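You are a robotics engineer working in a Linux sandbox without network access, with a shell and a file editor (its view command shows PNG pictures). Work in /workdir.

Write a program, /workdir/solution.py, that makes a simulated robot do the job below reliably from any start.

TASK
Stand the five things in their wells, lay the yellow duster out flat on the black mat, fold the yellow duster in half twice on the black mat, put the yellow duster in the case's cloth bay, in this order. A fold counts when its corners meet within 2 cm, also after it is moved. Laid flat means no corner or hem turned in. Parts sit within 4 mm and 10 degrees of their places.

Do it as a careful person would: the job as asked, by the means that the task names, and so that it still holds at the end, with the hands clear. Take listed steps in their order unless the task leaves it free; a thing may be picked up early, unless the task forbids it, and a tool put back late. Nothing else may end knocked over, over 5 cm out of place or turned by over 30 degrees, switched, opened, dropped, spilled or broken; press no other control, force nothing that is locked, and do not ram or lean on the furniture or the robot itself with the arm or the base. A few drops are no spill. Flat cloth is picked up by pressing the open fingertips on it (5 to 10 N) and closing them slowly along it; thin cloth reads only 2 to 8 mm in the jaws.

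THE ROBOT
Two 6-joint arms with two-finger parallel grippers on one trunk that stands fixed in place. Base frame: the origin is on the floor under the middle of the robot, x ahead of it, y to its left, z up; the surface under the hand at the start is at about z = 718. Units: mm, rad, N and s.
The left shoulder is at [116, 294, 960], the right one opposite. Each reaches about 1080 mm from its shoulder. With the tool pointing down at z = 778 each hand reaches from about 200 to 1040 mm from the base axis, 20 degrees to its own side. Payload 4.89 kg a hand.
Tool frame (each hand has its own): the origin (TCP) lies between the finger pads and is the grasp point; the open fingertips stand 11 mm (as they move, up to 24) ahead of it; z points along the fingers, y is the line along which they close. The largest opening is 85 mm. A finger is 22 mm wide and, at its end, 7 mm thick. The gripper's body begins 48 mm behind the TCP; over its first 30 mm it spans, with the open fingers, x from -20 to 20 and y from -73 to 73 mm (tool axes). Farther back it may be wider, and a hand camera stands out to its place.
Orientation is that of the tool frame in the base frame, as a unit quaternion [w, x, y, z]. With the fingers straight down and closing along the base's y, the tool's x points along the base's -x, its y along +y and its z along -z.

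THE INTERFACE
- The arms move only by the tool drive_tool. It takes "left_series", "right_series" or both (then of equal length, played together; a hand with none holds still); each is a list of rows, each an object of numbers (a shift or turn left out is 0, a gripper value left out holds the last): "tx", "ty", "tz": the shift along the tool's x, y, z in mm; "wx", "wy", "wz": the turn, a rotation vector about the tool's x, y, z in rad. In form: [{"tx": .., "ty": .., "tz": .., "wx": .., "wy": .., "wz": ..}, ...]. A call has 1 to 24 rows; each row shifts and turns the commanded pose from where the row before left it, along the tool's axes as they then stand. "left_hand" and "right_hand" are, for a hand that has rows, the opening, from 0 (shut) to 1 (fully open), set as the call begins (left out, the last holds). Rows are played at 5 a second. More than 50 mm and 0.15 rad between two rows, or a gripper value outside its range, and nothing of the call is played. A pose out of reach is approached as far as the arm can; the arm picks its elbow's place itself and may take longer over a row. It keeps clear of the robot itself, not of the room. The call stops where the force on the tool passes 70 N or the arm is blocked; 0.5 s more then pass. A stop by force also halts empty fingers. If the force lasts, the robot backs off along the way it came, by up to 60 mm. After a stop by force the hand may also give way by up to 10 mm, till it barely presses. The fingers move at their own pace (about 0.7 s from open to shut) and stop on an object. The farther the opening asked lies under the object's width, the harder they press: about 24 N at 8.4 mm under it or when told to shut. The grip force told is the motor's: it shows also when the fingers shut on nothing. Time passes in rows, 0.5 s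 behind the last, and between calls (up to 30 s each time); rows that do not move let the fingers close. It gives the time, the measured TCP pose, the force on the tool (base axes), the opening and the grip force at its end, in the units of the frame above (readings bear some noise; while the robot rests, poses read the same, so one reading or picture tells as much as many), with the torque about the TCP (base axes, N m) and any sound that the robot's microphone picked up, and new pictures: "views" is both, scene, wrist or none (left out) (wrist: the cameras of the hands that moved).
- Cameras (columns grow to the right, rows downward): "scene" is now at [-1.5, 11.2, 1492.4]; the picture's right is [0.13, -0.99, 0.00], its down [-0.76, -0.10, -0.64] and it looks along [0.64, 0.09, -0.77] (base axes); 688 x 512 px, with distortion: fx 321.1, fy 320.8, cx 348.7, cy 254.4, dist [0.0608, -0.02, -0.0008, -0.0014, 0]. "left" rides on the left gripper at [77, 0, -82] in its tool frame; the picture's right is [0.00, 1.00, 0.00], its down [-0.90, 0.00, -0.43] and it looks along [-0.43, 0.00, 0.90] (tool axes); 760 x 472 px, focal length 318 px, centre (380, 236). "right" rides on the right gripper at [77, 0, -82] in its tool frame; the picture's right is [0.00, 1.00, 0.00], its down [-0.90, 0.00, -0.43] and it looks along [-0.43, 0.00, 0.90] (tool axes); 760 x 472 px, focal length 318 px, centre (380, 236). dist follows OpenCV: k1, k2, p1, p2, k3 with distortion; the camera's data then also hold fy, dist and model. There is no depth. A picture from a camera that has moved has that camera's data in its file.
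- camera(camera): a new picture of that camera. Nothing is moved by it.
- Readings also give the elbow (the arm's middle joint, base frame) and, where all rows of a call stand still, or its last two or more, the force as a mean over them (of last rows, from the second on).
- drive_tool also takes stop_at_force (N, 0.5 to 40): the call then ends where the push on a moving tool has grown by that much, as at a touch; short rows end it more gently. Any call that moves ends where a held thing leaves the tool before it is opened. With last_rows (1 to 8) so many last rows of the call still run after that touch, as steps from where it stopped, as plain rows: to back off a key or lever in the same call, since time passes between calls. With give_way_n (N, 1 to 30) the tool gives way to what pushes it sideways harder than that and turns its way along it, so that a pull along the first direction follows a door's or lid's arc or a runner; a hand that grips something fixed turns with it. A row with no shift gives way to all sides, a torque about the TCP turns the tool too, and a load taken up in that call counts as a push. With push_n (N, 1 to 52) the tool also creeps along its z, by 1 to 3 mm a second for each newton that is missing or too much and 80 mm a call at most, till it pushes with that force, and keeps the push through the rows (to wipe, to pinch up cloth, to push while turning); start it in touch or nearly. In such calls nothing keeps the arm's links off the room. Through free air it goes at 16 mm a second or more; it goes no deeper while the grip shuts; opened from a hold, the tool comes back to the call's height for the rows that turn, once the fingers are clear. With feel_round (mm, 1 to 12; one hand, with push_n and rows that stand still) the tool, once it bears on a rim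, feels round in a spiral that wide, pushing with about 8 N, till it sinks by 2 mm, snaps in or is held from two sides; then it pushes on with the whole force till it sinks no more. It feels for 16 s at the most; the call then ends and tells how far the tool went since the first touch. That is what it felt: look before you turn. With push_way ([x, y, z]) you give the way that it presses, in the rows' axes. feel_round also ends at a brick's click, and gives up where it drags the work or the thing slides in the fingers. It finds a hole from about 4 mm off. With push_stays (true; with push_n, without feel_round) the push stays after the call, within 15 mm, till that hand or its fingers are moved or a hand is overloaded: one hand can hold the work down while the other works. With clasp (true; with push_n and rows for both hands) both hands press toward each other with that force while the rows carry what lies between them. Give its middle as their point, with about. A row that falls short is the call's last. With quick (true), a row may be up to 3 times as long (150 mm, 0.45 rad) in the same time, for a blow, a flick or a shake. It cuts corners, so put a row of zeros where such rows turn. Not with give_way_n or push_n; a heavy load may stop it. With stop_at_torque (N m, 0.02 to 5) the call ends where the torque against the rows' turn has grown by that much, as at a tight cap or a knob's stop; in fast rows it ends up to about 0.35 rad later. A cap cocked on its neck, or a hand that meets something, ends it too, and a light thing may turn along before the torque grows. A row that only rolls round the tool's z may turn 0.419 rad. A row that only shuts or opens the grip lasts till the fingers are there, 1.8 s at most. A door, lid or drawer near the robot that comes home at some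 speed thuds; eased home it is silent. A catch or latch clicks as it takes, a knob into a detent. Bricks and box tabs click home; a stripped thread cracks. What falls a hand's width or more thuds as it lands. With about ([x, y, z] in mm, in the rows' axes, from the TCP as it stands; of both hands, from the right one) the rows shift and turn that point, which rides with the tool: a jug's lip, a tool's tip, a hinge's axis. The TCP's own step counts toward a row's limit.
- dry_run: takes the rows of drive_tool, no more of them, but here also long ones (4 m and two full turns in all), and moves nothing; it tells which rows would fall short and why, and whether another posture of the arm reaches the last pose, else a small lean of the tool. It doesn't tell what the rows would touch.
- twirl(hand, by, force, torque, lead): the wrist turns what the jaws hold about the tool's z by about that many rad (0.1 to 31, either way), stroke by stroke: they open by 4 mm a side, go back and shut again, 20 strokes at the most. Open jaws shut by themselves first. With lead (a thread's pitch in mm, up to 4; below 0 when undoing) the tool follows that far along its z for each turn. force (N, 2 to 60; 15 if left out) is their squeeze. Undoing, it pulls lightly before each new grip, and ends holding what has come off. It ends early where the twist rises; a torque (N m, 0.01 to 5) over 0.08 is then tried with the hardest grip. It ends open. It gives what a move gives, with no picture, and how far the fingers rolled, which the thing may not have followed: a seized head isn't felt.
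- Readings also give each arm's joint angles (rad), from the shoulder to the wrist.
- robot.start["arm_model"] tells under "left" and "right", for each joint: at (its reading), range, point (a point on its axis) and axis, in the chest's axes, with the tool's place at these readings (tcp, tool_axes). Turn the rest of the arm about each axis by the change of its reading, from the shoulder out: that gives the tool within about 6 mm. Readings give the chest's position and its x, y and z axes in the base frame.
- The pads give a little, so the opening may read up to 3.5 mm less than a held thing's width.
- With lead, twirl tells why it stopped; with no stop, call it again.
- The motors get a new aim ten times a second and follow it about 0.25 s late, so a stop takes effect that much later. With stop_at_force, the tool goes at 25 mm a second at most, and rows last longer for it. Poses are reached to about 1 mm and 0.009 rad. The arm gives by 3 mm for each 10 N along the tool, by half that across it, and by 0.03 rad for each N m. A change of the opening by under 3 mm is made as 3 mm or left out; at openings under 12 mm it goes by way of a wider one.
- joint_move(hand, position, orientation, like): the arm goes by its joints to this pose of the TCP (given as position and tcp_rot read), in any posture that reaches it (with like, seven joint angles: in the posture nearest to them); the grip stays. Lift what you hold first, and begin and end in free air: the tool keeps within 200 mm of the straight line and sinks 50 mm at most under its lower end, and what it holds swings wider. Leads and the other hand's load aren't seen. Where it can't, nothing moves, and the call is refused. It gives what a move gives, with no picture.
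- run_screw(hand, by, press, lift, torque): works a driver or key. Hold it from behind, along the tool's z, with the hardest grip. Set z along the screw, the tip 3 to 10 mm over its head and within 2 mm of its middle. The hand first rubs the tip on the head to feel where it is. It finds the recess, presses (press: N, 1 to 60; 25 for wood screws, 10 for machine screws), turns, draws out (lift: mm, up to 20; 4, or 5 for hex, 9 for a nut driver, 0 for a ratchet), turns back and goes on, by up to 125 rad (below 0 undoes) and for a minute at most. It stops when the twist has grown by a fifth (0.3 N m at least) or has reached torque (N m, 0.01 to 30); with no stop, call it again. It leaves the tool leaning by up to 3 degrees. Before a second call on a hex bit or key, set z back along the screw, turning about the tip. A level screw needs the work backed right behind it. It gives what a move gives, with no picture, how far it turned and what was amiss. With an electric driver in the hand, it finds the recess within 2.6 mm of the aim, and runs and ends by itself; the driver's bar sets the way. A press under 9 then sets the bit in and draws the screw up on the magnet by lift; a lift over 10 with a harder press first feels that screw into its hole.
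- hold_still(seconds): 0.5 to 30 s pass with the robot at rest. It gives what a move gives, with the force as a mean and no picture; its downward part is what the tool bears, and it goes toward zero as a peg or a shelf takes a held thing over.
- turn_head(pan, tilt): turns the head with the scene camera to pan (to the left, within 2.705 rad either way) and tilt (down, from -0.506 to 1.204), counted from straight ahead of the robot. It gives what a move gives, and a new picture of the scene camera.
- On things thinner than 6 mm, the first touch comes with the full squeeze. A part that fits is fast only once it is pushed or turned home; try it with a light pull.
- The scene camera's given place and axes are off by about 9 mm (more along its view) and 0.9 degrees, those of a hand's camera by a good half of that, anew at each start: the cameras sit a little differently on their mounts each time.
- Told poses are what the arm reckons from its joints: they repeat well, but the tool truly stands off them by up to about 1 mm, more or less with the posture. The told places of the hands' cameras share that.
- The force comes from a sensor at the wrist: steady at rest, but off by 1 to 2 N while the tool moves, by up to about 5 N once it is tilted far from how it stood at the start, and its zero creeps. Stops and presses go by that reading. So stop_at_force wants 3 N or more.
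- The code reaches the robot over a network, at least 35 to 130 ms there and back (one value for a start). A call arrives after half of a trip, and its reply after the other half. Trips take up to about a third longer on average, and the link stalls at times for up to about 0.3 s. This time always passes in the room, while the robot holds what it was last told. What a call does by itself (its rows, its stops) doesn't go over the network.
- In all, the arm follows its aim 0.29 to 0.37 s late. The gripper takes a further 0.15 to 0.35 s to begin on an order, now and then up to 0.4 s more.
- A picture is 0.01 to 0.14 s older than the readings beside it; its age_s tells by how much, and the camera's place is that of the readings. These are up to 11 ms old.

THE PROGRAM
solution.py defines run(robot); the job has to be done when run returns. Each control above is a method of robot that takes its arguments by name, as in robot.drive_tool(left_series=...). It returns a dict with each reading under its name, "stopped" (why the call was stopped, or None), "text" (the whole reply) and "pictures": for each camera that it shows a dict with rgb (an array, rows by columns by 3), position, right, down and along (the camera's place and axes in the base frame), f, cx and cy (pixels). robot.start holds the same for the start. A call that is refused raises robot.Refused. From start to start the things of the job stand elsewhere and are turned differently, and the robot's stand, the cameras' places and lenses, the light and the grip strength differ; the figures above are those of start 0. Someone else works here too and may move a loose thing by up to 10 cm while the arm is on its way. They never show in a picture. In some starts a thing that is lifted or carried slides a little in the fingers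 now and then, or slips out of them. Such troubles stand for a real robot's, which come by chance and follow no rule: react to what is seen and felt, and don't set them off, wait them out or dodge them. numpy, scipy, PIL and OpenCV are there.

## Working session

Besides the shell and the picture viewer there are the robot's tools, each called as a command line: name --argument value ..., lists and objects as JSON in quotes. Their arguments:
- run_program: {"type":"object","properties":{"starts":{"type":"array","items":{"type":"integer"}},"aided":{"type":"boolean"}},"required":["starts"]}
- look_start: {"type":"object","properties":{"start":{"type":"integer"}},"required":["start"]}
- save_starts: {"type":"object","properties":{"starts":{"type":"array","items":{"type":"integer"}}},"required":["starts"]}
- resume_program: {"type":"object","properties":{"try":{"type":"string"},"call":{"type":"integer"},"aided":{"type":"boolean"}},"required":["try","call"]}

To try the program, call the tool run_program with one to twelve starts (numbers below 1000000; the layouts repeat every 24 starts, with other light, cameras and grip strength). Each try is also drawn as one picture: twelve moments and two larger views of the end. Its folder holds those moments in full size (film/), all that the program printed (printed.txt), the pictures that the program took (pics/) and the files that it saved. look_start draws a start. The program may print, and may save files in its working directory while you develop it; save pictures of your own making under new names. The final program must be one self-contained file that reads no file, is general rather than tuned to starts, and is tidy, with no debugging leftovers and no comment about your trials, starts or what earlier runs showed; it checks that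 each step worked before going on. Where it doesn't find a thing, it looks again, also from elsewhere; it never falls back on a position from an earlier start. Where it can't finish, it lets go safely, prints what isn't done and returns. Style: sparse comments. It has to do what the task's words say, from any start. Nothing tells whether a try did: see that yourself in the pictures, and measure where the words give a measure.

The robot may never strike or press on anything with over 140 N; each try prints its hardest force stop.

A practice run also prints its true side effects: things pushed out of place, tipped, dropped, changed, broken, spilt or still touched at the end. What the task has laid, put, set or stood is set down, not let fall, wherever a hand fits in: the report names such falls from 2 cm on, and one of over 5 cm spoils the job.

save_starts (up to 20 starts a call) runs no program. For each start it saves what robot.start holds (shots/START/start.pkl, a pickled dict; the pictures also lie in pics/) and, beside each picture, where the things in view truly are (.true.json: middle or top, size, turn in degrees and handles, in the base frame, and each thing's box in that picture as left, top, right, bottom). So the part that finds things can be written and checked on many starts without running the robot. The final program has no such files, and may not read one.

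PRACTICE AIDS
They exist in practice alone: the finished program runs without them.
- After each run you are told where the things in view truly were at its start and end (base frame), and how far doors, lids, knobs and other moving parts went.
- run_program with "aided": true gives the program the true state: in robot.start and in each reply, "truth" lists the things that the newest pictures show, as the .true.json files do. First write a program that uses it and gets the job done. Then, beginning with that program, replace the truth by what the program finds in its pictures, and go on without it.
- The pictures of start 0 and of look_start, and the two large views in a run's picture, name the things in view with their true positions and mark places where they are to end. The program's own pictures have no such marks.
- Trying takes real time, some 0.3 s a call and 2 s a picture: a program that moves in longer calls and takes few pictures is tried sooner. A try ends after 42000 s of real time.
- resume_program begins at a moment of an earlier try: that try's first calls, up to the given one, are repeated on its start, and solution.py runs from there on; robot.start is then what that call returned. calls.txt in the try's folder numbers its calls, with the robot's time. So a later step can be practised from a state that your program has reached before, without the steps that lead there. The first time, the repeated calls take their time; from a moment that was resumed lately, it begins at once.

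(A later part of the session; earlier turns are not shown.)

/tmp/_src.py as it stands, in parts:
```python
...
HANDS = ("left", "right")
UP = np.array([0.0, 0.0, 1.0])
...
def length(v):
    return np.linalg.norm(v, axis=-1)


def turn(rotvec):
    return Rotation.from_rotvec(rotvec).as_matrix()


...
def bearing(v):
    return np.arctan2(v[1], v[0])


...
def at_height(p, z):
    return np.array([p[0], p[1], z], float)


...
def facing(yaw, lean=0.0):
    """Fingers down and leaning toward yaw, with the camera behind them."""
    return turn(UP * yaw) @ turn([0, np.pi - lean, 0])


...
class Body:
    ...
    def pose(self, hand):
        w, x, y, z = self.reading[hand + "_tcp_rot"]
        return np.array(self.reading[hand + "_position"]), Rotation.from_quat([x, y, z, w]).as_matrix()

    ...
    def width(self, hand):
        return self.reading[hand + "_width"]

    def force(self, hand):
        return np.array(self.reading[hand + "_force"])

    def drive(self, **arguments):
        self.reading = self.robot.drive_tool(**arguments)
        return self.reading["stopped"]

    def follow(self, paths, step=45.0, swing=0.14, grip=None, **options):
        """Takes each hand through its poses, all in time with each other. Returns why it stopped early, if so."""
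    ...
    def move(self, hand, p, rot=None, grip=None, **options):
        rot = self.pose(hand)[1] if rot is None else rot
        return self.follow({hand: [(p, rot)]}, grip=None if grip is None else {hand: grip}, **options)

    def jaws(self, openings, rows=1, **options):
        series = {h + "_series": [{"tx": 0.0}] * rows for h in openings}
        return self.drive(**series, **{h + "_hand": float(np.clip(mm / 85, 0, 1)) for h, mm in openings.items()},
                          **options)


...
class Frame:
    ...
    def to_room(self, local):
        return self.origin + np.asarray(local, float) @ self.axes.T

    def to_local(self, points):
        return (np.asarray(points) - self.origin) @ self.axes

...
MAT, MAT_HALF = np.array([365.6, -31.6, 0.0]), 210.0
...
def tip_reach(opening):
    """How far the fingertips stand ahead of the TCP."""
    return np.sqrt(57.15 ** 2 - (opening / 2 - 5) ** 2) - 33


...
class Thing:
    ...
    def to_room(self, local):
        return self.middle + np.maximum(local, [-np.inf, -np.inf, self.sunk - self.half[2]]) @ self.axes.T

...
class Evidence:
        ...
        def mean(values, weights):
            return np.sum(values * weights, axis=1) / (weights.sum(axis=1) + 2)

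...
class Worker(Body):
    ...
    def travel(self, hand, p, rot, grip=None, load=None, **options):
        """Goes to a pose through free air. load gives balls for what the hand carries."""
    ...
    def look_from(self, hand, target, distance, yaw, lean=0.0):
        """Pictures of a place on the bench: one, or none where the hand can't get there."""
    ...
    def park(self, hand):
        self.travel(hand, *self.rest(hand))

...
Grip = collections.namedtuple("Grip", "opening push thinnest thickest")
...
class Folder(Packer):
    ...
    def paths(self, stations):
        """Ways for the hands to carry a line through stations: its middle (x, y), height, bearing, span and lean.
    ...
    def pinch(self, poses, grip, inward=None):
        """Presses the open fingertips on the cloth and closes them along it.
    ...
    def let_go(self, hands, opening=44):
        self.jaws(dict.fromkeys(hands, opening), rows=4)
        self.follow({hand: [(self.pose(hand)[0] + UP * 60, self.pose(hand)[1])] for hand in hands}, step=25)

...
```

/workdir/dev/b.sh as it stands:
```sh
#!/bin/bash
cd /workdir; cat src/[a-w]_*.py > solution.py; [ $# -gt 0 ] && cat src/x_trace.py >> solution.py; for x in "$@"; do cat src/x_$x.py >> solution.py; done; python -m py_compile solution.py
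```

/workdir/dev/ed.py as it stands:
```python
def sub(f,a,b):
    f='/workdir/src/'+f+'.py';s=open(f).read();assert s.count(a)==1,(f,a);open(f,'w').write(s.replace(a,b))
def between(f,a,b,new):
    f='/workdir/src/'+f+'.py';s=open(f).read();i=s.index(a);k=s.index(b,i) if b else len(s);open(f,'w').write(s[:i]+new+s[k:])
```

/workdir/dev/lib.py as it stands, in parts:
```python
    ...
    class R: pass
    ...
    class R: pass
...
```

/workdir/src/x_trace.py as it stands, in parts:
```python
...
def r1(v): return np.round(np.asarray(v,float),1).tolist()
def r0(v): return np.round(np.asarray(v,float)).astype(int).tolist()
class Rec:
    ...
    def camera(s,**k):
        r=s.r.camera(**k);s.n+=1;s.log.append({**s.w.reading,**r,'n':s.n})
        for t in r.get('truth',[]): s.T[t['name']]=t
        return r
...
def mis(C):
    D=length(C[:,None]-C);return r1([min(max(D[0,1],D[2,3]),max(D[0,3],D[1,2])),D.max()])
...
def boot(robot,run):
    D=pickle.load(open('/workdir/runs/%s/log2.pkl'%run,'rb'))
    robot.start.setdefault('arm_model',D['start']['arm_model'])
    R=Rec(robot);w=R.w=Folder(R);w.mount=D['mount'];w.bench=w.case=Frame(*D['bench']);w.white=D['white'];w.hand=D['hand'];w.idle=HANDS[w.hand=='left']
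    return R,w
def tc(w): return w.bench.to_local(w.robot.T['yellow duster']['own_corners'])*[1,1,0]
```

View /workdir/dev/m1.png

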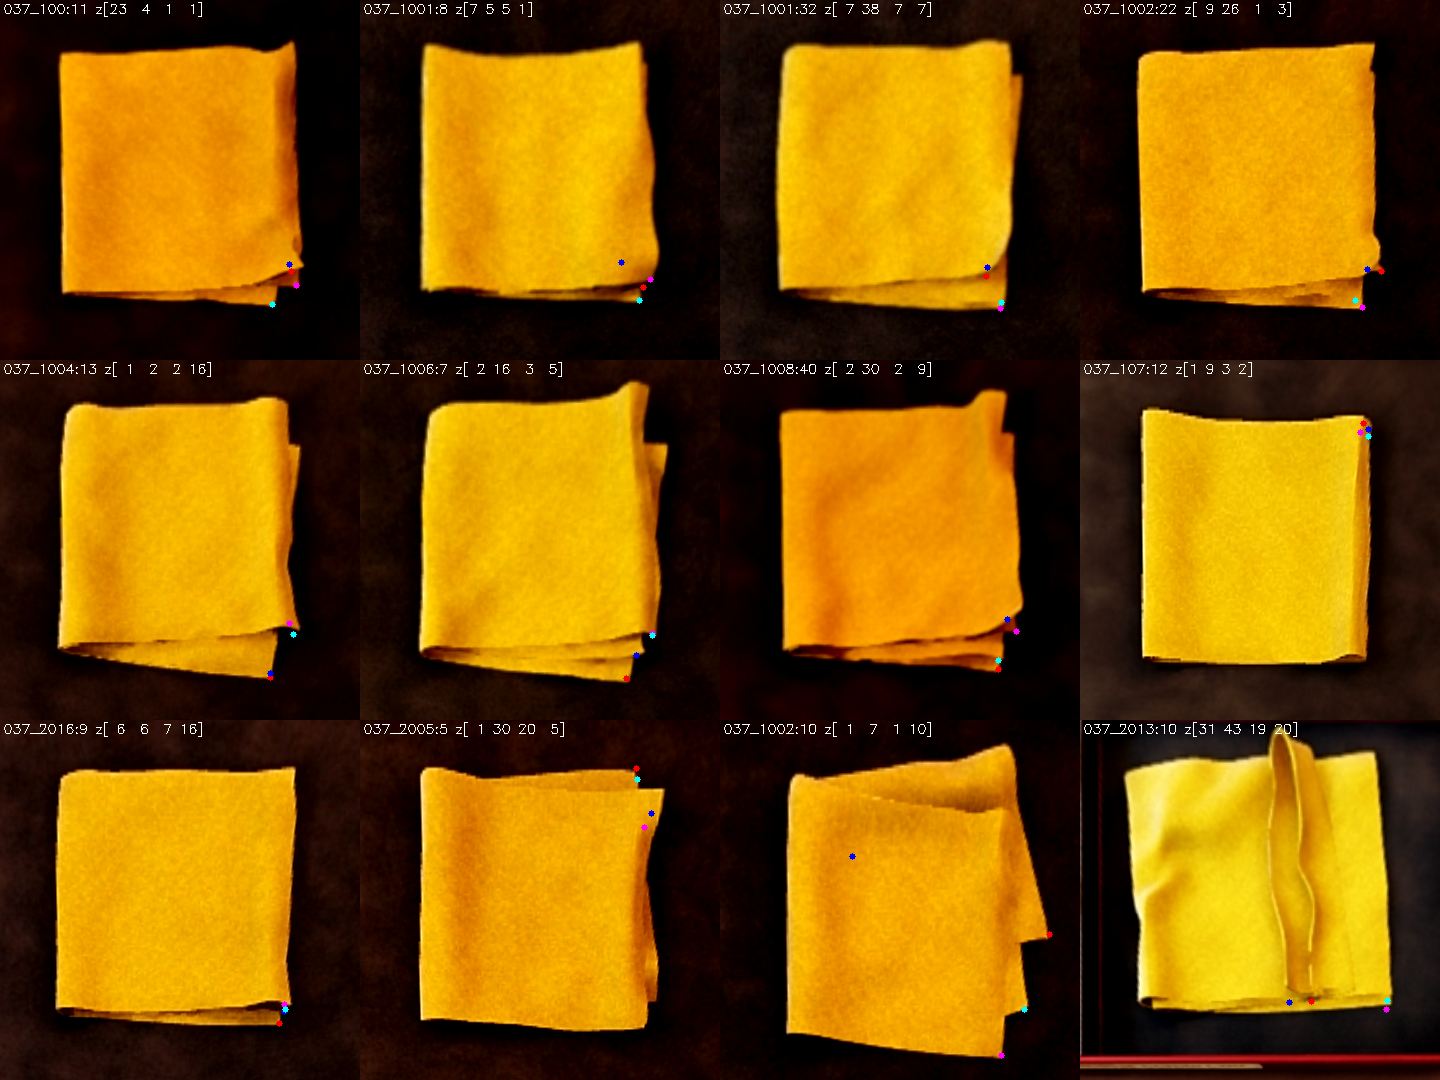

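```bash
cd /workdir; cat src/x_p2.py; ls runs | tail -22; for r in 1008 1002 2013 2016 1004; do grep -m1 -A0 "cloth [0-9]* 1 area" runs/037_start$r/trace.txt; done; head -3 runs/036*/calls.txt; grep -n "" runs/037_start1008/calls.txt | sed -n 236,246p | cut -c1-150
```

```text
def scoop(w,poses,inward,opening,push,steps=(26,14,0)):
    w.send({h:(p+UP*70,r) for h,(p,r) in poses.items()},opening)
    w.follow({h:[(p+UP*12,r),(p+UP*5,r),(p,r)] for h,(p,r) in poses.items()},step=20)
    w.jaws(dict.fromkeys(poses,opening),rows=3,push_n=push)
    for a,b in zip((opening,*steps),steps):
        S={h+'_series':[{'tx':0.},{'ty':float(r[:,1]@inward)*(a-b)/2},{'tx':0.},{'tx':0.}] for h,(p,r) in poses.items()}
        w.drive(**S,**{h+'_hand':b/85 for h in poses},push_n=push)
    print('widths',[w.width(h) for h in poses])
def peek(w,tag):
    for c in HANDS: w.robot.camera(camera=c)
    print(tag,r0(w.bench.to_local(w.robot.T['yellow duster']['own_corners'])-MAT))
def run(robot):
    q=open('/workdir/dev/which').read().strip().split('\n');open('/workdir/dev/which','w').write('\n'.join(q[1:]));run,var,*par=q[0].split();print(q[0]);par=[float(x) for x in par]
    R,w=boot(robot,run);trace_cloth(w)
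    S=w.find_cloth();C=S.square()[0];peek(w,'before')
    y0,y1=np.sort(C[:,1]).reshape(2,2).mean(1);x0,x1=np.sort(C[:,0]).reshape(2,2).mean(1);L=x1-x0
    o,deep,lean=par[:3];y=(y0+30+y1-14)/2;span=y1-y0-44;A=np.pi/2
    if var=='direct':
        way=1;a=x0+deep;end=x1-deep-8
        st=[(a,26,0),(a+8,60,0),(a+45,105,0),((a+end)/2+10,125,.3),(end-45,100,.8),(end-8,65,1),(end,48,1)]
    else:
        way=-1;a=x1-deep;far=MAT[0]-140;tip=far+L-deep-6;end=tip-deep-8;E=588
        st=[(a,26,0),(a,100,0),(a-60,340,0),(E+55,350,0),(E+45,270,0),(E-40,150,0),(E-160,85,0),(far,55,0),(far+45,105,0),((far+end)/2+10,125,.3),(end-45,100,.8),(end-8,65,1),(end,48,1)]
    P=next(w.paths([(x,y,h,A,span,l*lean) for x,h,l in st]))
    inward=w.bench.axes[:,0]*way
    scoop(w,{h:(p[0][0]-inward*o/2,p[0][1]) for h,p in P.items()},inward,o,8)
    w.carry(P,22);peek(w,'held');print(r0(w.bench.to_local(w.pose('left')[0])-MAT),r1(w.pose('left')[1][:,2]@w.bench.axes))
    w.jaws(dict.fromkeys(HANDS,44),rows=4)
    if len(par)>3:
        Q=next(w.paths([(x,y,h,A,span,0) for x,h in ((end-24*lean-3,21+par[3]+3),(end-24*lean+5,21+par[3]),(end-24*lean+60,21+par[3]))]))
        w.follow(Q,step=10)
    w.let_go(HANDS);S=w.find_cloth()
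    C=w.bench.to_local(R.T['yellow duster']['own_corners'])-MAT;print('after',r0(C),mis(C)[1],S.folds());R.save()
031_start2009
031_start2011
031_start2021
031_start2024
031_start2028
032_start106
033_start106
034_start106
035_start106
036_start106
037_start100
037_start1001
037_start1002
037_start1004
037_start1006
037_start1008
037_start107
037_start119
037_start2005
037_start2013
037_start2016
037_start2021
233 t564/1015 cloth 7 1 area 0.517 stray 3.1 [319, 159, 320, 159] ([[-159, -44, 2], [158, -48, 2], [157, -50, 3], [-158, -49, 3]], 0.49, 12, [5.1, 316.6])
257 t592/1059 cloth 9 1 area 0.510 stray 3.5 [318, 158, 319, 157] ([[-158, -47, 1], [159, -47, 1], [156, -48, 2], [-160, -43, 2]], 0.5, 12, [4.6, 318.2])
343 t777/1301 cloth 8 1 area 0.516 stray 4.8 [321, 157, 319, 161] ([[160, -40, 2], [155, -43, 4], [-158, -46, 3], [-156, -43, 3]], 0.52, 15, [6.4, 318.0])
270 t624/1136 cloth 8 1 area 0.516 stray 6.0 [319, 160, 317, 159] ([[-156, -51, 1], [-153, -49, 1], [160, -48, 1], [159, -51, 2]], 0.51, 10, [4.0, 316.4])
908 t2149/2674 cloth 12 1 area 0.510 stray 2.9 [316, 157, 317, 159] ([[-154, -51, 3], [-153, -49, 2], [163, -40, 1], [158, -43, 2]], 0.5, 11, [6.2, 316.7])
1 4.7 s drive_tool
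2 7.9 s drive_tool
3 8.8 s drive_tool
236:236 577.0 s drive_tool
237:237 578.8 s drive_tool
238:238 580.1 s drive_tool
239:239 583.3 s drive_tool
240:240 585.7 s drive_tool
241:241 592.3 s drive_tool
242:242 597.8 s drive_tool
243:243 603.4 s drive_tool
244:244 609.0 s drive_tool
245:245 614.5 s drive_tool
246:246 615.9 s drive_tool
```

```bash
cd /workdir && sed -n 228,235p runs/037_start1008/calls.txt; cat dev/pv.py; cat > src/x_p3.py <<'E'
def job():
    q=open('/workdir/dev/which').read().strip().split('\n');open('/workdir/dev/which','w').write('\n'.join(q[1:]));print(q[0]);run,rest=q[0].split(None,1);return run,eval(rest)
SHOTS=[]
def shot(w,h,tag):
    im=w.robot.camera(camera=h)['pictures'][h]['rgb'][205:385,260:500,::-1];im=cv2.resize(im,None,fx=1.25,fy=1.25,interpolation=cv2.INTER_CUBIC)
    cv2.putText(im,tag,(3,13),0,.45,(255,255,255));SHOTS.append(im)
def sheet(cols):
    while len(SHOTS)%cols: SHOTS.append(SHOTS[0]*0)
    cv2.imwrite('/workdir/dev/m1.png',np.vstack([np.hstack(SHOTS[i:i+cols]) for i in range(0,len(SHOTS),cols)]))
def wrench(w,h):
    p,r=w.pose(h);return r1(w.force(h)@r),np.round(np.array(w.reading[h+'_ft_torque'])@r,2).tolist(),r1(w.bench.to_local(p)[2]-tip_reach(w.width(h)))
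def edge_pinch(w,h,spot,inward,cam,deep,o,tilt,push,steps,tag):
    inward=w.bench.axes@inward;cam=w.bench.axes@cam
    rot=turn(np.cross(inward,UP)*np.radians(tilt))@facing(bearing(-cam))
    p=w.bench.to_room(spot+UP*26)+inward*(deep-o/2)-at_height(rot[:,2],0)*22
    w.travel(h,p+UP*50,rot,grip=o);w.follow({h:[(p+UP*12,rot),(p+UP*5,rot),(p,rot)]},step=20)
    print('free',wrench(w,h))
    w.jaws({h:o},rows=4,push_n=push);print('down',wrench(w,h));shot(w,h,tag)
    for a,b in zip((o,*steps),steps):
        w.drive(**{h+'_series':[{'tx':0.},{'ty':float(rot[:,1]@inward)*(a-b)/2},{'tx':0.},{'tx':0.},{'tx':0.}],h+'_hand':b/85},push_n=push)
        print(b,wrench(w,h));shot(w,h,'%.1f'%w.width(h))
    p,r=w.pose(h);w.move(h,p+UP*35+inward*5,step=15);shot(w,h,'%.1f'%w.width(h));print(r0(w.bench.to_local(w.robot.T['yellow duster']['own_corners'])-MAT))
    w.move(h,p+UP*8,step=15);w.jaws({h:o},rows=4);w.move(h,p+UP*40,step=15);shot(w,h,'off')
def run(robot):
    run,V=job();R,w=boot(robot,run);R.camera(camera='scene');C=tc(w)
    x0,x1=np.sort(C[:,0]).reshape(2,2).mean(1);X,Y=np.eye(3)[:2]
    for (deep,o,tilt,push,steps),(x,s) in zip(V,((x1,-1),(x0,1))):
        y=C[np.abs(C[:,0]-x)<30,1].mean()
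        edge_pinch(w,'left',np.array([x,y+18,0]),X*s,-Y,deep,o,tilt,push,steps,str((deep,o,tilt,push)))
    sheet(6)
E
dev/b.sh p3; echo "037_start1008 [(38,44,0,8,(29,15,0)),(38,44,3.5,8,(29,15,0))]" > dev/which
```

```text
228 557.4 s drive_tool
229 558.4 s drive_tool
230 558.5 s camera
231 562.9 s drive_tool
232 563.9 s drive_tool
233 564.0 s camera
234 569.5 s drive_tool
235 575.0 s drive_tool
exec(open('/workdir/dev/lib.py').read())
# pv.py run cols scale n n n
D=pickle.load(open('runs/%s/log2.pkl'%sys.argv[1].replace('_','_start'),'rb'));F=Frame(*D['bench']);ims=[]
for n in map(int,sys.argv[4:]):
    r=min(D['log'],key=lambda r:abs(r['n']-n));im=list(r['pictures'].values())[0]['rgb'][...,::-1].copy();cv2.putText(im,str(r['n']),(5,25),0,.9,(0,255,0),2);ims.append(im)
    T={t['name']:t for t in r.get('truth',[])};b=T.get("case's cloth bay")
    print(r['n'],b and (F.to_local(b['top']).round(),round(wrap(b['yaw']-np.degrees(F.yaw),360),1)),{k:F.to_local(T[v]['centre']).round().astype(int).tolist() for k,v in NAMES.items() if v in T})
mont(ims,int(sys.argv[2]),'/workdir/dev/m1.png',float(sys.argv[3]))
```

resume_program --try "037_start1008" --call 233 --aided true

```text
start 1008: the program ran to its end; ended at 612 s after 33 calls; force stops 0; side effects: none; picture: runs/038_start1008/film.png
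truly, at the start (base frame, mm): brass slide middle [732.0, 296.0, 764.0], turned -53.0 degrees; fret paste tin middle [839.0, 545.0, 754.0], turned -25.0 degrees; pocket tuner middle [684.0, 355.0, 757.0], turned -10.0 degrees; gloss cleaner bottle middle [836.0, 437.0, 776.0], turned -57.0 degrees; string oil bottle middle [755.0, 453.0, 768.0], turned 154.0 degrees; yellow duster middle [658.0, 19.0, 739.0], its own corners [[586.0, -24.0, 723.0], [665.0, 39.0, 723.0], [799.0, 54.0, 723.0], [643.0, -82.0, 723.0]], 31% lying open; black mat top [631.0, 11.0, 722.0], turned 49.0 degrees; case's cloth bay top [895.0, 266.0, 739.0], turned -131.0 degrees; coiled lead middle [940.0, -381.0, 1132.0], turned -41.0 degrees
truly, at the end (base frame, mm): gloss cleaner bottle middle [1087.0, 388.0, 788.0], turned -78.0 degrees; string oil bottle middle [1041.0, 335.0, 780.0], turned 145.0 degrees; yellow duster middle [647.0, -5.0, 724.0], its own corners [[690.0, 150.0, 727.0], [492.0, -73.0, 723.0], [496.0, -64.0, 729.0], [687.0, 157.0, 731.0]], 51% lying open; black mat top [631.0, 11.0, 722.0], turned 49.0 degrees; care case job board middle [897.0, 357.0, 728.0], turned -131.0 degrees; care case middle [941.0, 319.0, 750.0], turned -131.0 degrees
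037_start1008 [(38,44,0,8,(29,15,0)),(38,44,3.5,8,(29,15,0))]
free ([0.6, 0.2, -0.1], [0.02, -0.06, -0.02], 4.6)
down ([2.2, 0.9, -8.0], [-0.14, 0.03, -0.06], 2.6)
29 ([0.9, 0.0, -7.8], [-0.05, -0.03, -0.02], 2.4)
15 ([0.8, -1.7, -8.2], [-0.06, 0.0, -0.03], 2.4)
0 ([-0.5, -3.2, -8.1], [-0.16, 0.07, -0.03], 2.9)
[[-153, -47, 3], [156, -48, 2], [114, -52, 37], [-152, -52, 3]]
free ([-0.1, 0.4, 0.4], [0.06, 0.02, -0.02], 5.0)
down ([0.0, 0.4, -8.9], [0.02, 0.11, -0.02], 2.1)
29 ([-0.2, 3.0, -7.8], [0.07, 0.13, 0.01], 1.6)
15 ([1.6, 0.4, -8.7], [0.08, 0.11, 0.0], 1.6)
0 ([-0.3, 1.9, -7.3], [0.08, 0.01, -0.01], 2.4)
[[-116, -46, 32], [154, -50, 2], [145, -53, 8], [-117, -53, 36]]
```

View /workdir/dev/m1.png

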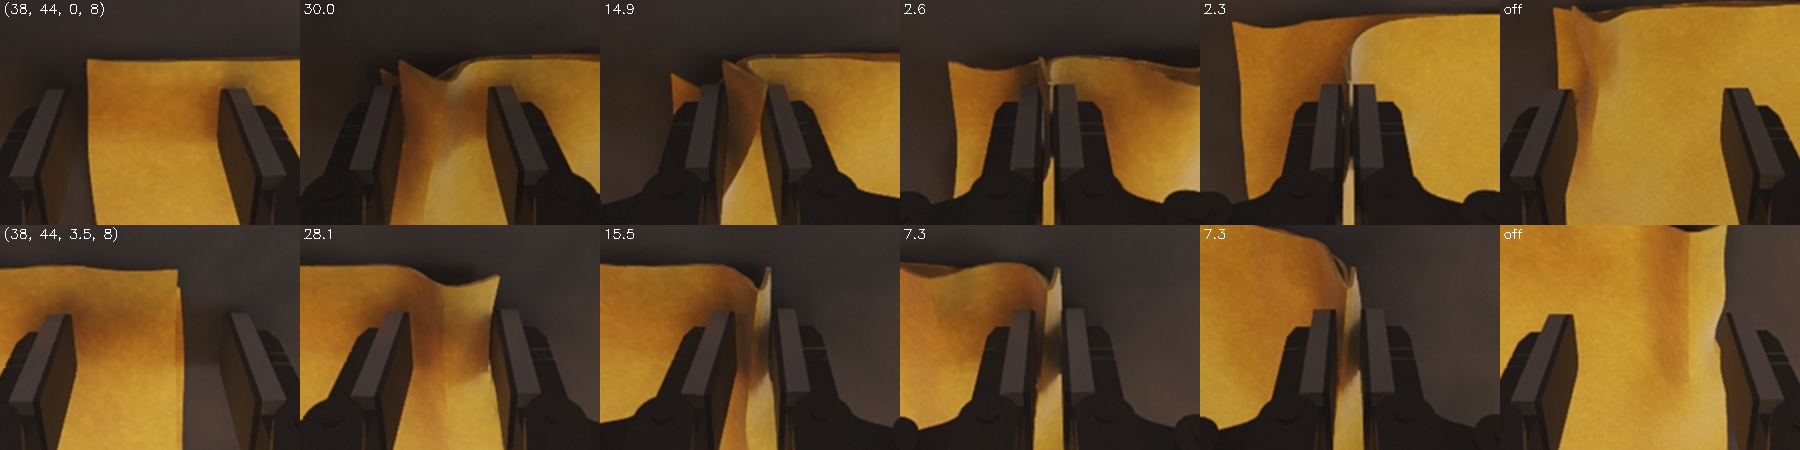

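```bash
cd /workdir && python - <<'E'
exec(open('dev/ed.py').read())
sub('x_p3',"SHOTS=[]","import os\nSHOTS=pickle.load(open('/workdir/dev/shots.pkl','rb')) if os.path.exists('/workdir/dev/shots.pkl') else []")
sub('x_p3',"def sheet(cols):\n","def sheet(cols):\n    pickle.dump(SHOTS,open('/workdir/dev/shots.pkl','wb'))\n")
sub('x_p3',"[205:385,260:500,::-1];im=cv2.resize(im,None,fx=1.25,fy=1.25,interpolation=cv2.INTER_CUBIC)","[205:365,280:480,::-1].copy()")
sub('x_p3',"    print('free',wrench(w,h))\n","    t0=wrench(w,h)[1][0];log=[]\n")
sub('x_p3',"print('down',wrench(w,h));","log.append(round(wrench(w,h)[1][0]-t0,2));")
sub('x_p3',"print(b,wrench(w,h));","log.append(round(wrench(w,h)[1][0]-t0,2));")
sub('x_p3',"print(r0(w.bench.to_local(w.robot.T['yellow duster']['own_corners'])-MAT))","print(log,near())")
sub('x_p3',"shot(w,h,'off')","shot(w,h,'off');print(near())")
sub('x_p3',"    inward=w.bench.axes@inward;","    near=lambda:[r0(c) for c in w.bench.to_local(w.robot.T['yellow duster']['own_corners'])-spot if length(c)<100]\n    inward=w.bench.axes@inward;")
E
dev/b.sh p3; rm -f dev/shots.pkl; cat > dev/which <<'E'
037_start1008 [(26,32,6,8,(20,12,0)),(20,26,8,8,(13,0))]
037_start1008 [(32,38,8,8,(25,13,0)),(32,38,4.5,14,(25,13,0))]
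037_start1008 [(24,30,20,6,(20,12,0)),(24,30,40,5,(20,12,0))]
E
```

```text
(no output)
```

resume_program --try "037_start1008" --call 233 --aided true

```text
start 1008: the program ran to its end; ended at 608 s after 31 calls; force stops 0; side effects: none; picture: runs/039_start1008/film.png
truly, at the start (base frame, mm): brass slide middle [732.0, 296.0, 764.0], turned -53.0 degrees; fret paste tin middle [839.0, 545.0, 754.0], turned -25.0 degrees; pocket tuner middle [684.0, 355.0, 757.0], turned -10.0 degrees; gloss cleaner bottle middle [836.0, 437.0, 776.0], turned -57.0 degrees; string oil bottle middle [755.0, 453.0, 768.0], turned 154.0 degrees; yellow duster middle [658.0, 19.0, 739.0], its own corners [[586.0, -24.0, 723.0], [665.0, 39.0, 723.0], [799.0, 54.0, 723.0], [643.0, -82.0, 723.0]], 31% lying open; black mat top [631.0, 11.0, 722.0], turned 49.0 degrees; case's cloth bay top [895.0, 266.0, 739.0], turned -131.0 degrees; coiled lead middle [940.0, -381.0, 1132.0], turned -41.0 degrees
truly, at the end (base frame, mm): gloss cleaner bottle middle [1087.0, 388.0, 788.0], turned -78.0 degrees; yellow duster middle [648.0, -5.0, 724.0], its own corners [[699.0, 157.0, 727.0], [492.0, -70.0, 723.0], [494.0, -71.0, 735.0], [694.0, 160.0, 728.0]], 51% lying open; black mat top [631.0, 11.0, 722.0], turned 49.0 degrees; care case job board middle [897.0, 357.0, 728.0], turned -131.0 degrees; care case middle [941.0, 319.0, 750.0], turned -131.0 degrees
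037_start1008 [(26,32,6,8,(20,12,0)),(20,26,8,8,(13,0))]
[0.13, 0.11, -0.05, 0.04] [[-5, -18, 2], [-32, -18, 36]]
[[-6, -21, 2], [-7, -19, 14]]
[-0.09, -0.02, 0.09] [[24, -17, 36], [24, -22, 41]]
[[3, -16, 6], [4, -22, 7]]
```

resume_program --try "037_start1008" --call 233 --aided true

```text
start 1008: the program ran to its end; ended at 607 s after 33 calls; force stops 0; side effects: none; picture: runs/040_start1008/film.png
truly, at the start (base frame, mm): brass slide middle [732.0, 296.0, 764.0], turned -53.0 degrees; fret paste tin middle [839.0, 545.0, 754.0], turned -25.0 degrees; pocket tuner middle [684.0, 355.0, 757.0], turned -10.0 degrees; gloss cleaner bottle middle [836.0, 437.0, 776.0], turned -57.0 degrees; string oil bottle middle [755.0, 453.0, 768.0], turned 154.0 degrees; yellow duster middle [658.0, 19.0, 739.0], its own corners [[586.0, -24.0, 723.0], [665.0, 39.0, 723.0], [799.0, 54.0, 723.0], [643.0, -82.0, 723.0]], 31% lying open; black mat top [631.0, 11.0, 722.0], turned 49.0 degrees; case's cloth bay top [895.0, 266.0, 739.0], turned -131.0 degrees; coiled lead middle [940.0, -381.0, 1132.0], turned -41.0 degrees
truly, at the end (base frame, mm): gloss cleaner bottle middle [1087.0, 388.0, 788.0], turned -78.0 degrees; string oil bottle middle [1041.0, 335.0, 780.0], turned 145.0 degrees; yellow duster middle [651.0, 0.0, 724.0], its own corners [[697.0, 154.0, 723.0], [495.0, -66.0, 731.0], [496.0, -64.0, 733.0], [694.0, 160.0, 725.0]], 51% lying open; black mat top [631.0, 11.0, 722.0], turned 49.0 degrees; care case job board middle [897.0, 357.0, 728.0], turned -131.0 degrees; care case middle [941.0, 319.0, 750.0], turned -131.0 degrees
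037_start1008 [(32,38,8,8,(25,13,0)),(32,38,4.5,14,(25,13,0))]
[0.2, 0.1, 0.03, -0.13] [[-37, -18, 35], [-38, -20, 36]]
[[-10, -19, 11], [-11, -20, 12]]
[-0.11, -0.09, 0.27, 0.08] [[35, -14, 31], [34, -20, 32]]
[[7, -16, 2], [4, -22, 4]]
```

resume_program --try "037_start1008" --call 233 --aided true

```text
start 1008: the program ran to its end; ended at 606 s after 33 calls; force stops 0; side effects: none; picture: runs/041_start1008/film.png
truly, at the start (base frame, mm): brass slide middle [732.0, 296.0, 764.0], turned -53.0 degrees; fret paste tin middle [839.0, 545.0, 754.0], turned -25.0 degrees; pocket tuner middle [684.0, 355.0, 757.0], turned -10.0 degrees; gloss cleaner bottle middle [836.0, 437.0, 776.0], turned -57.0 degrees; string oil bottle middle [755.0, 453.0, 768.0], turned 154.0 degrees; yellow duster middle [658.0, 19.0, 739.0], its own corners [[586.0, -24.0, 723.0], [665.0, 39.0, 723.0], [799.0, 54.0, 723.0], [643.0, -82.0, 723.0]], 31% lying open; black mat top [631.0, 11.0, 722.0], turned 49.0 degrees; case's cloth bay top [895.0, 266.0, 739.0], turned -131.0 degrees; coiled lead middle [940.0, -381.0, 1132.0], turned -41.0 degrees
truly, at the end (base frame, mm): brass slide middle [981.0, 383.0, 776.0], turned -5.0 degrees; fret paste tin middle [1028.0, 437.0, 766.0], turned -5.0 degrees; pocket tuner middle [956.0, 457.0, 769.0], turned 49.0 degrees; yellow duster middle [651.0, -6.0, 724.0], its own corners [[702.0, 159.0, 723.0], [492.0, -75.0, 723.0], [490.0, -74.0, 724.0], [698.0, 162.0, 724.0]], 49% lying open; black mat top [631.0, 11.0, 722.0], turned 49.0 degrees; care case job board middle [897.0, 357.0, 728.0], turned -131.0 degrees; care case middle [941.0, 319.0, 750.0], turned -131.0 degrees
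037_start1008 [(24,30,20,6,(20,12,0)),(24,30,40,5,(20,12,0))]
[0.03, -0.09, 0.05, -0.2] [[-5, -17, 2], [-5, -19, 3]]
[[-2, -18, 2], [-1, -20, 3]]
[0.38, 1.2, 1.34, 1.86] [[0, -16, 2], [0, -20, 3]]
[[0, -16, 2], [0, -20, 3]]
```

View /workdir/dev/m1.png

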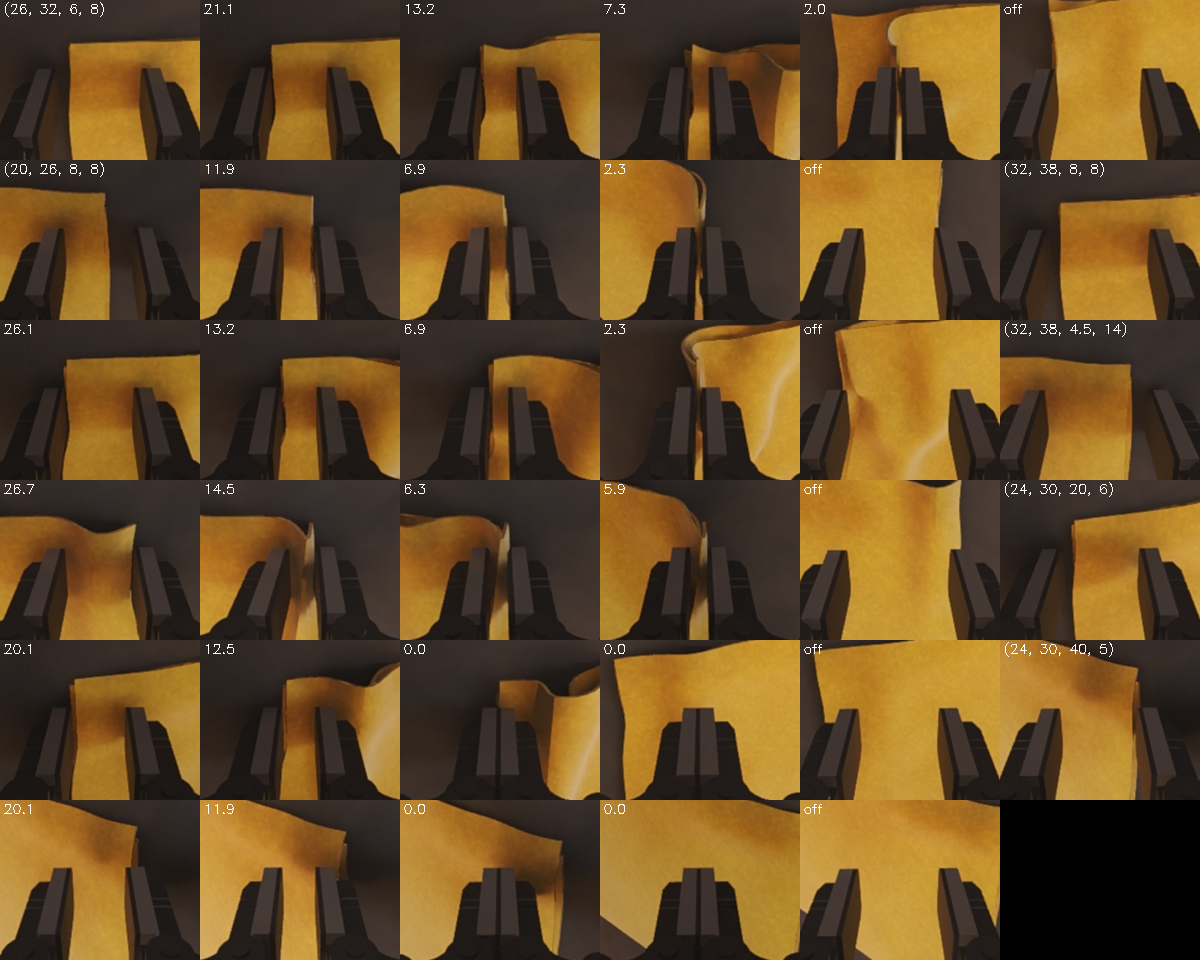

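```bash
cd /workdir; cat > src/x_p4.py <<'E'
def tilted(w,h,tip,inward,cam,tilt,reach=24):
    rot=w.bench.axes@turn(np.cross(inward,UP)*tilt)@facing(bearing(-cam));return w.bench.to_room(tip)-rot[:,2]*reach,rot
def gather(w,h,spot,inward,cam,deep,tilt,push):
    o=deep+6;p,rot=tilted(w,h,spot+inward*(deep-o/2)+UP*4,inward,cam,np.radians(tilt),22)
    w.travel(h,p+UP*50,rot,grip=o);w.follow({h:[(p+UP*12,rot),(p+UP*5,rot),(p,rot)]},step=20)
    w.jaws({h:o},rows=3,push_n=push);O=np.linspace(o,0,4)
    for a,b in zip(O,O[1:]):
        w.drive(**{h+'_series':[{'tx':0.},{'ty':float(rot[:,1]@w.bench.axes@inward)*(a-b)/2},{'tx':0.},{'tx':0.},{'tx':0.}],h+'_hand':b/85},push_n=push)
def corners(w,tag):
    w.robot.camera(camera='scene');C=w.bench.to_local(w.robot.T['yellow duster']['own_corners'])-MAT;print(tag,r0(C),mis(C)[1])
def wide(w,h,tag):
    im=cv2.resize(w.robot.camera(camera=h)['pictures'][h]['rgb'][:400,130:630,::-1],(400,320),interpolation=cv2.INTER_AREA);cv2.putText(im,tag,(3,13),0,.45,(255,255,255));SHOTS.append(im)
def result(w,tag,at):
    w.park(w.idle);w.look_from(w.hand,at,260,np.pi/2+.5,.6);wide(w,w.hand,tag);corners(w,tag)
def run(robot):
    run,(var,deep,tilt,sp)=job();R,w=boot(robot,run);R.camera(camera='scene');C=tc(w);X,Y=np.eye(3)[:2]
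    a=C.mean(0);b=a+Y*158.5;E=588;far=MAT[0]-90
    gather(w,'left',a,Y,X,deep,tilt,12)
    w.follow({'left':[tilted(w,'left',a+Y*deep+UP*5,Y,X,0.45)]})
    if var=='edge': gather(w,'right',b,-Y,X,deep,tilt,12);cam,dk,dz=X,deep,0
    else:
        cam,dk,dz=Y,14,-20;p,rot=tilted(w,'right',b-Y*dk+UP*5,-Y,cam,0.0,22);h='right'
        w.travel(h,p+UP*50,rot,grip=44);w.follow({h:[(p+UP*12,rot),(p+UP*5,rot),(p,rot)]},step=20);w.jaws({h:44},rows=3,push_n=8);w.jaws({h:0},rows=5,push_n=8)
    st=[(a[0],40),(a[0],181),(E+50,181),(E+45,96),(E-40,71),(far+60,45),(far,24)]
    P={'left':[tilted(w,'left',np.array([x,a[1]+deep,z-dz/2]),Y,X,sp) for x,z in st],'right':[tilted(w,'right',np.array([x,b[1]-dk,z+dz/2]),-Y,cam,sp) for x,z in st]}
    print(w.follow({h:p[:2] for h,p in P.items()},step=22),[w.width(h) for h in HANDS]);corners(w,'hang');wide(w,'left',var+str(deep))
    print(w.follow({h:p[2:] for h,p in P.items()},step=22));wide(w,'left','held')
    w.let_go(HANDS);result(w,'after',np.array([far+80,30+MAT[1],0]));sheet(3)
E
dev/b.sh p3 p4; rm -f dev/shots.pkl; cat > dev/which <<'E'
037_start1008 'edge',32,3.8,.3
037_start1008 'cross',32,3.8,.3
E
```

```text
(no output)
```

resume_program --try "037_start1008" --call 233 --aided true

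```text
start 1008: the program ran to its end; ended at 624 s after 29 calls; force stops 0; side effects: none; picture: runs/042_start1008/film.png
truly, at the start (base frame, mm): brass slide middle [732.0, 296.0, 764.0], turned -53.0 degrees; fret paste tin middle [839.0, 545.0, 754.0], turned -25.0 degrees; pocket tuner middle [684.0, 355.0, 757.0], turned -10.0 degrees; gloss cleaner bottle middle [836.0, 437.0, 776.0], turned -57.0 degrees; string oil bottle middle [755.0, 453.0, 768.0], turned 154.0 degrees; yellow duster middle [658.0, 19.0, 739.0], its own corners [[586.0, -24.0, 723.0], [665.0, 39.0, 723.0], [799.0, 54.0, 723.0], [643.0, -82.0, 723.0]], 31% lying open; black mat top [631.0, 11.0, 722.0], turned 49.0 degrees; case's cloth bay top [895.0, 266.0, 739.0], turned -131.0 degrees; coiled lead middle [940.0, -381.0, 1132.0], turned -41.0 degrees
truly, at the end (base frame, mm): brass slide middle [981.0, 383.0, 776.0], turned -5.0 degrees; fret paste tin middle [1028.0, 436.0, 766.0], turned -5.0 degrees; pocket tuner middle [956.0, 456.0, 769.0], turned 49.0 degrees; gloss cleaner bottle middle [1087.0, 388.0, 788.0], turned -78.0 degrees; string oil bottle middle [1041.0, 335.0, 780.0], turned 145.0 degrees; yellow duster middle [675.0, 30.0, 731.0], its own corners [[579.0, 95.0, 729.0], [586.0, -31.0, 723.0], [581.0, -4.0, 723.0], [578.0, 105.0, 730.0]], 30% lying open; black mat top [631.0, 11.0, 722.0], turned 49.0 degrees; case's cloth bay top [895.0, 266.0, 739.0], turned -131.0 degrees
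037_start1008 'edge',32,3.8,.3
None [2.6, 2.0]
hang [[-58, -65, 83], [25, 16, 13], [24, -19, 59], [-53, -80, 84]] 142.9
None
after [[-30, -95, 8], [61, -7, 2], [44, -28, 2], [-37, -102, 9]] 136.4
```

resume_program --try "037_start1008" --call 233 --aided true

```text
start 1008: the program ran to its end; ended at 621 s after 27 calls; force stops 0; side effects: none; picture: runs/043_start1008/film.png
truly, at the start (base frame, mm): brass slide middle [732.0, 296.0, 764.0], turned -53.0 degrees; fret paste tin middle [839.0, 545.0, 754.0], turned -25.0 degrees; pocket tuner middle [684.0, 355.0, 757.0], turned -10.0 degrees; gloss cleaner bottle middle [836.0, 437.0, 776.0], turned -57.0 degrees; string oil bottle middle [755.0, 453.0, 768.0], turned 154.0 degrees; yellow duster middle [658.0, 19.0, 739.0], its own corners [[586.0, -24.0, 723.0], [665.0, 39.0, 723.0], [799.0, 54.0, 723.0], [643.0, -82.0, 723.0]], 31% lying open; black mat top [631.0, 11.0, 722.0], turned 49.0 degrees; case's cloth bay top [895.0, 266.0, 739.0], turned -131.0 degrees; coiled lead middle [940.0, -381.0, 1132.0], turned -41.0 degrees
truly, at the end (base frame, mm): brass slide middle [981.0, 383.0, 776.0], turned -5.0 degrees; fret paste tin middle [1028.0, 436.0, 766.0], turned -5.0 degrees; pocket tuner middle [956.0, 456.0, 769.0], turned 49.0 degrees; gloss cleaner bottle middle [1087.0, 388.0, 788.0], turned -78.0 degrees; string oil bottle middle [1041.0, 335.0, 780.0], turned 145.0 degrees; yellow duster middle [671.0, 35.0, 729.0], its own corners [[589.0, 98.0, 728.0], [563.0, -6.0, 723.0], [557.0, 16.0, 723.0], [588.0, 110.0, 733.0]], 32% lying open; black mat top [631.0, 11.0, 722.0], turned 49.0 degrees; case's cloth bay top [895.0, 266.0, 739.0], turned -131.0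 degrees
037_start1008 'cross',32,3.8,.3
None [3.3, 4.0]
hang [[-61, -68, 93], [-3, -33, 19], [21, -71, 76], [-54, -83, 97]] 105.6
None
after [[-39, -89, 7], [57, -41, 2], [44, -60, 2], [-47, -98, 12]] 119.1
```

View /workdir/dev/m1.png

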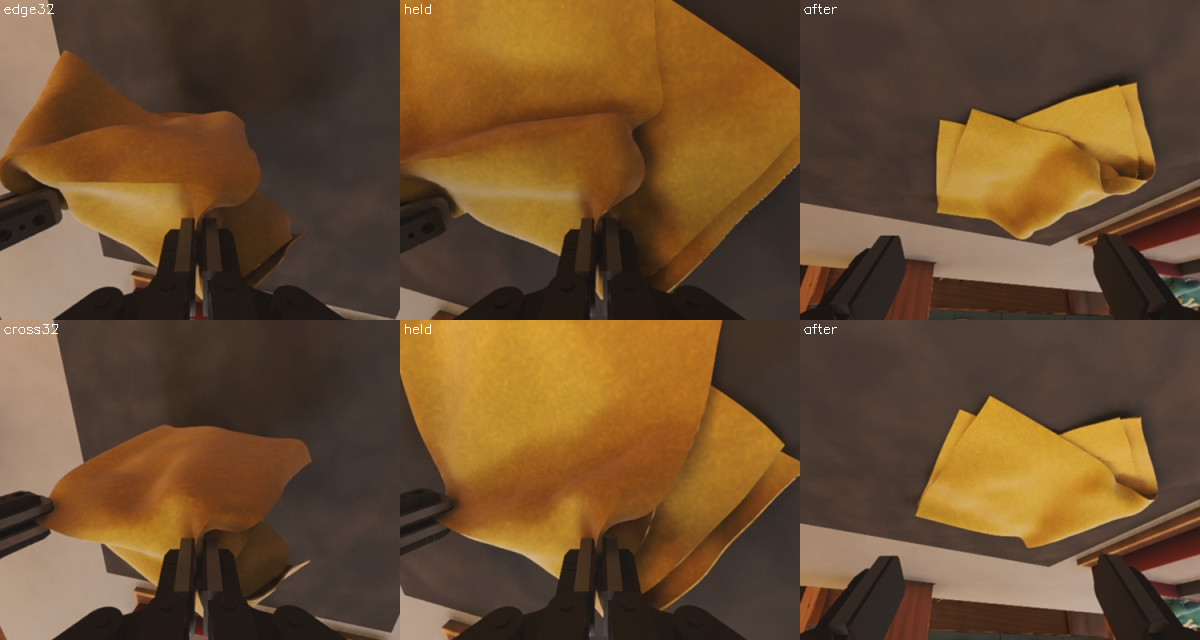

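```bash
cd /workdir; cat > src/x_p5.py <<'E'
def run(robot):
    run,(deep,tilt,push,inset)=job();R,w=boot(robot,run);R.camera(camera='scene');C=tc(w);X,Y=np.eye(3)[:2]
    x0,x1=np.sort(C[:,0]).reshape(2,2).mean(1);L=x1-x0;m=w.bench.to_local(R.T['yellow duster']['centre']);y=C[C[:,0]>m[0],1].mean();y+=79*np.sign(m[1]-y)
    a=x1-deep;far=MAT[0]-140;tip=far+L-deep-6;end=tip-deep+11;E=588
    st=[(a,26,np.radians(tilt)),(a,350,0),(E+55,350,0),(E+45,270,0),(E-40,150,0),(E-160,85,0),(far,55,0),(far+45,105,0),((far+end)/2+10,125,0),(end-45,100,0),(end-8,65,0),(end,48,0)]
    P=next(w.paths([(x,y,h,np.pi/2,158-2*inset,l) for x,h,l in st]));print('splay',[r0(np.degrees(np.arccos(-P['left'][i][1][2,2]))) for i in (0,8)])
    w.pinch({h:p[0] for h,p in P.items()},Grip(deep+6,push,0,99),-X);print([w.width(h) for h in HANDS])
    Q=w.bench.to_local([p for p,_ in P['left']]);i=1
    for h in HANDS: wide(w,h,'pinched')
    for k in (2,6,8,11):
        j=i+np.argmin(length(Q[i:,[0,2]]-st[k][:2]));w.follow({h:p[i:j+1] for h,p in P.items()},step=22);i=j+1
        if k in(2,8,11): wide(w,'left',str(k))
        corners(w,str(k))
    w.let_go(HANDS);result(w,'after',np.array([end-50,y,0]));sheet(6)
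E
python - <<'E'
exec(open('/workdir/dev/ed.py').read())
sub('x_p4',"[:400,130:630,::-1],(400,320)","[:400,70:690,::-1],(310,200)")
E
dev/b.sh p3 p4 p5; rm -f dev/shots.pkl; cat > dev/which <<'E'
037_start1008 38,3.2,12,23
037_start1008 32,3.8,12,16
E
```

```text
(no output)
```

resume_program --try "037_start1008" --call 233 --aided true

```text
start 1008: the program ran to its end; ended at 631 s after 33 calls; force stops 0; side effects: none; picture: runs/044_start1008/film.png
truly, at the start (base frame, mm): brass slide middle [732.0, 296.0, 764.0], turned -53.0 degrees; fret paste tin middle [839.0, 545.0, 754.0], turned -25.0 degrees; pocket tuner middle [684.0, 355.0, 757.0], turned -10.0 degrees; gloss cleaner bottle middle [836.0, 437.0, 776.0], turned -57.0 degrees; string oil bottle middle [755.0, 453.0, 768.0], turned 154.0 degrees; yellow duster middle [658.0, 19.0, 739.0], its own corners [[586.0, -24.0, 723.0], [665.0, 39.0, 723.0], [799.0, 54.0, 723.0], [643.0, -82.0, 723.0]], 31% lying open; black mat top [631.0, 11.0, 722.0], turned 49.0 degrees; case's cloth bay top [895.0, 266.0, 739.0], turned -131.0 degrees; coiled lead middle [940.0, -381.0, 1132.0], turned -41.0 degrees
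truly, at the end (base frame, mm): brass slide middle [981.0, 383.0, 776.0], turned -5.0 degrees; fret paste tin middle [1028.0, 436.0, 766.0], turned -5.0 degrees; pocket tuner middle [956.0, 456.0, 769.0], turned 49.0 degrees; gloss cleaner bottle middle [1087.0, 388.0, 788.0], turned -78.0 degrees; string oil bottle middle [1041.0, 335.0, 780.0], turned 145.0 degrees; yellow duster middle [612.0, -51.0, 727.0], its own corners [[517.0, -70.0, 723.0], [512.0, -51.0, 723.0], [505.0, -49.0, 732.0], [513.0, -57.0, 723.0]], 26% lying open; black mat top [631.0, 11.0, 722.0], turned 49.0 degrees; case's cloth bay top [895.0, 266.0, 739.0], turned -131.0 degrees
037_start1008 38,3.2,12,23
splay [12, 24]
[6.3, 5.0]
2 [[270, -19, 34], [279, -42, 312], [279, -48, 318], [255, -33, 40]] 285.5
6 [[135, -34, 2], [-137, -43, 22], [-139, -51, 31], [128, -45, 3]] 276.1
8 [[135, -34, 2], [-3, -40, 92], [-6, -49, 99], [128, -45, 3]] 171.5
11 [[135, -34, 2], [109, -44, 19], [107, -51, 27], [128, -45, 2]] 40.9
after [[135, -33, 2], [124, -50, 2], [128, -56, 11], [128, -45, 2]] 25.8
```

resume_program --try "037_start1008" --call 233 --aided true

```text
start 1008: the program ran to its end; ended at 627 s after 33 calls; force stops 0; side effects: none; picture: runs/045_start1008/film.png
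truly, at the start (base frame, mm): brass slide middle [732.0, 296.0, 764.0], turned -53.0 degrees; fret paste tin middle [839.0, 545.0, 754.0], turned -25.0 degrees; pocket tuner middle [684.0, 355.0, 757.0], turned -10.0 degrees; gloss cleaner bottle middle [836.0, 437.0, 776.0], turned -57.0 degrees; string oil bottle middle [755.0, 453.0, 768.0], turned 154.0 degrees; yellow duster middle [658.0, 19.0, 739.0], its own corners [[586.0, -24.0, 723.0], [665.0, 39.0, 723.0], [799.0, 54.0, 723.0], [643.0, -82.0, 723.0]], 31% lying open; black mat top [631.0, 11.0, 722.0], turned 49.0 degrees; case's cloth bay top [895.0, 266.0, 739.0], turned -131.0 degrees; coiled lead middle [940.0, -381.0, 1132.0], turned -41.0 degrees
truly, at the end (base frame, mm): brass slide middle [981.0, 383.0, 776.0], turned -5.0 degrees; fret paste tin middle [1028.0, 436.0, 766.0], turned -5.0 degrees; pocket tuner middle [956.0, 456.0, 769.0], turned 49.0 degrees; gloss cleaner bottle middle [1087.0, 388.0, 788.0], turned -78.0 degrees; string oil bottle middle [1041.0, 335.0, 780.0], turned 145.0 degrees; yellow duster middle [591.0, -31.0, 730.0], its own corners [[479.0, -20.0, 723.0], [514.0, -73.0, 723.0], [507.0, -69.0, 728.0], [480.0, -13.0, 723.0]], 26% lying open; black mat top [631.0, 11.0, 722.0], turned 49.0 degrees; case's cloth bay top [895.0, 266.0, 739.0], turned -131.0 degrees
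037_start1008 32,3.8,12,16
splay [7, 12]
[5.0, 0.0]
2 [[292, -76, 41], [277, -45, 317], [277, -50, 322], [288, -62, 42]] 282.7
6 [[122, -94, 2], [-140, -47, 28], [-140, -52, 34], [117, -99, 2]] 267.5
8 [[123, -95, 2], [0, -47, 98], [0, -51, 103], [117, -99, 2]] 165.2
11 [[123, -95, 2], [118, -46, 21], [118, -50, 27], [117, -99, 2]] 56.4
after [[123, -95, 2], [140, -34, 2], [141, -42, 7], [117, -99, 2]] 69.0
```

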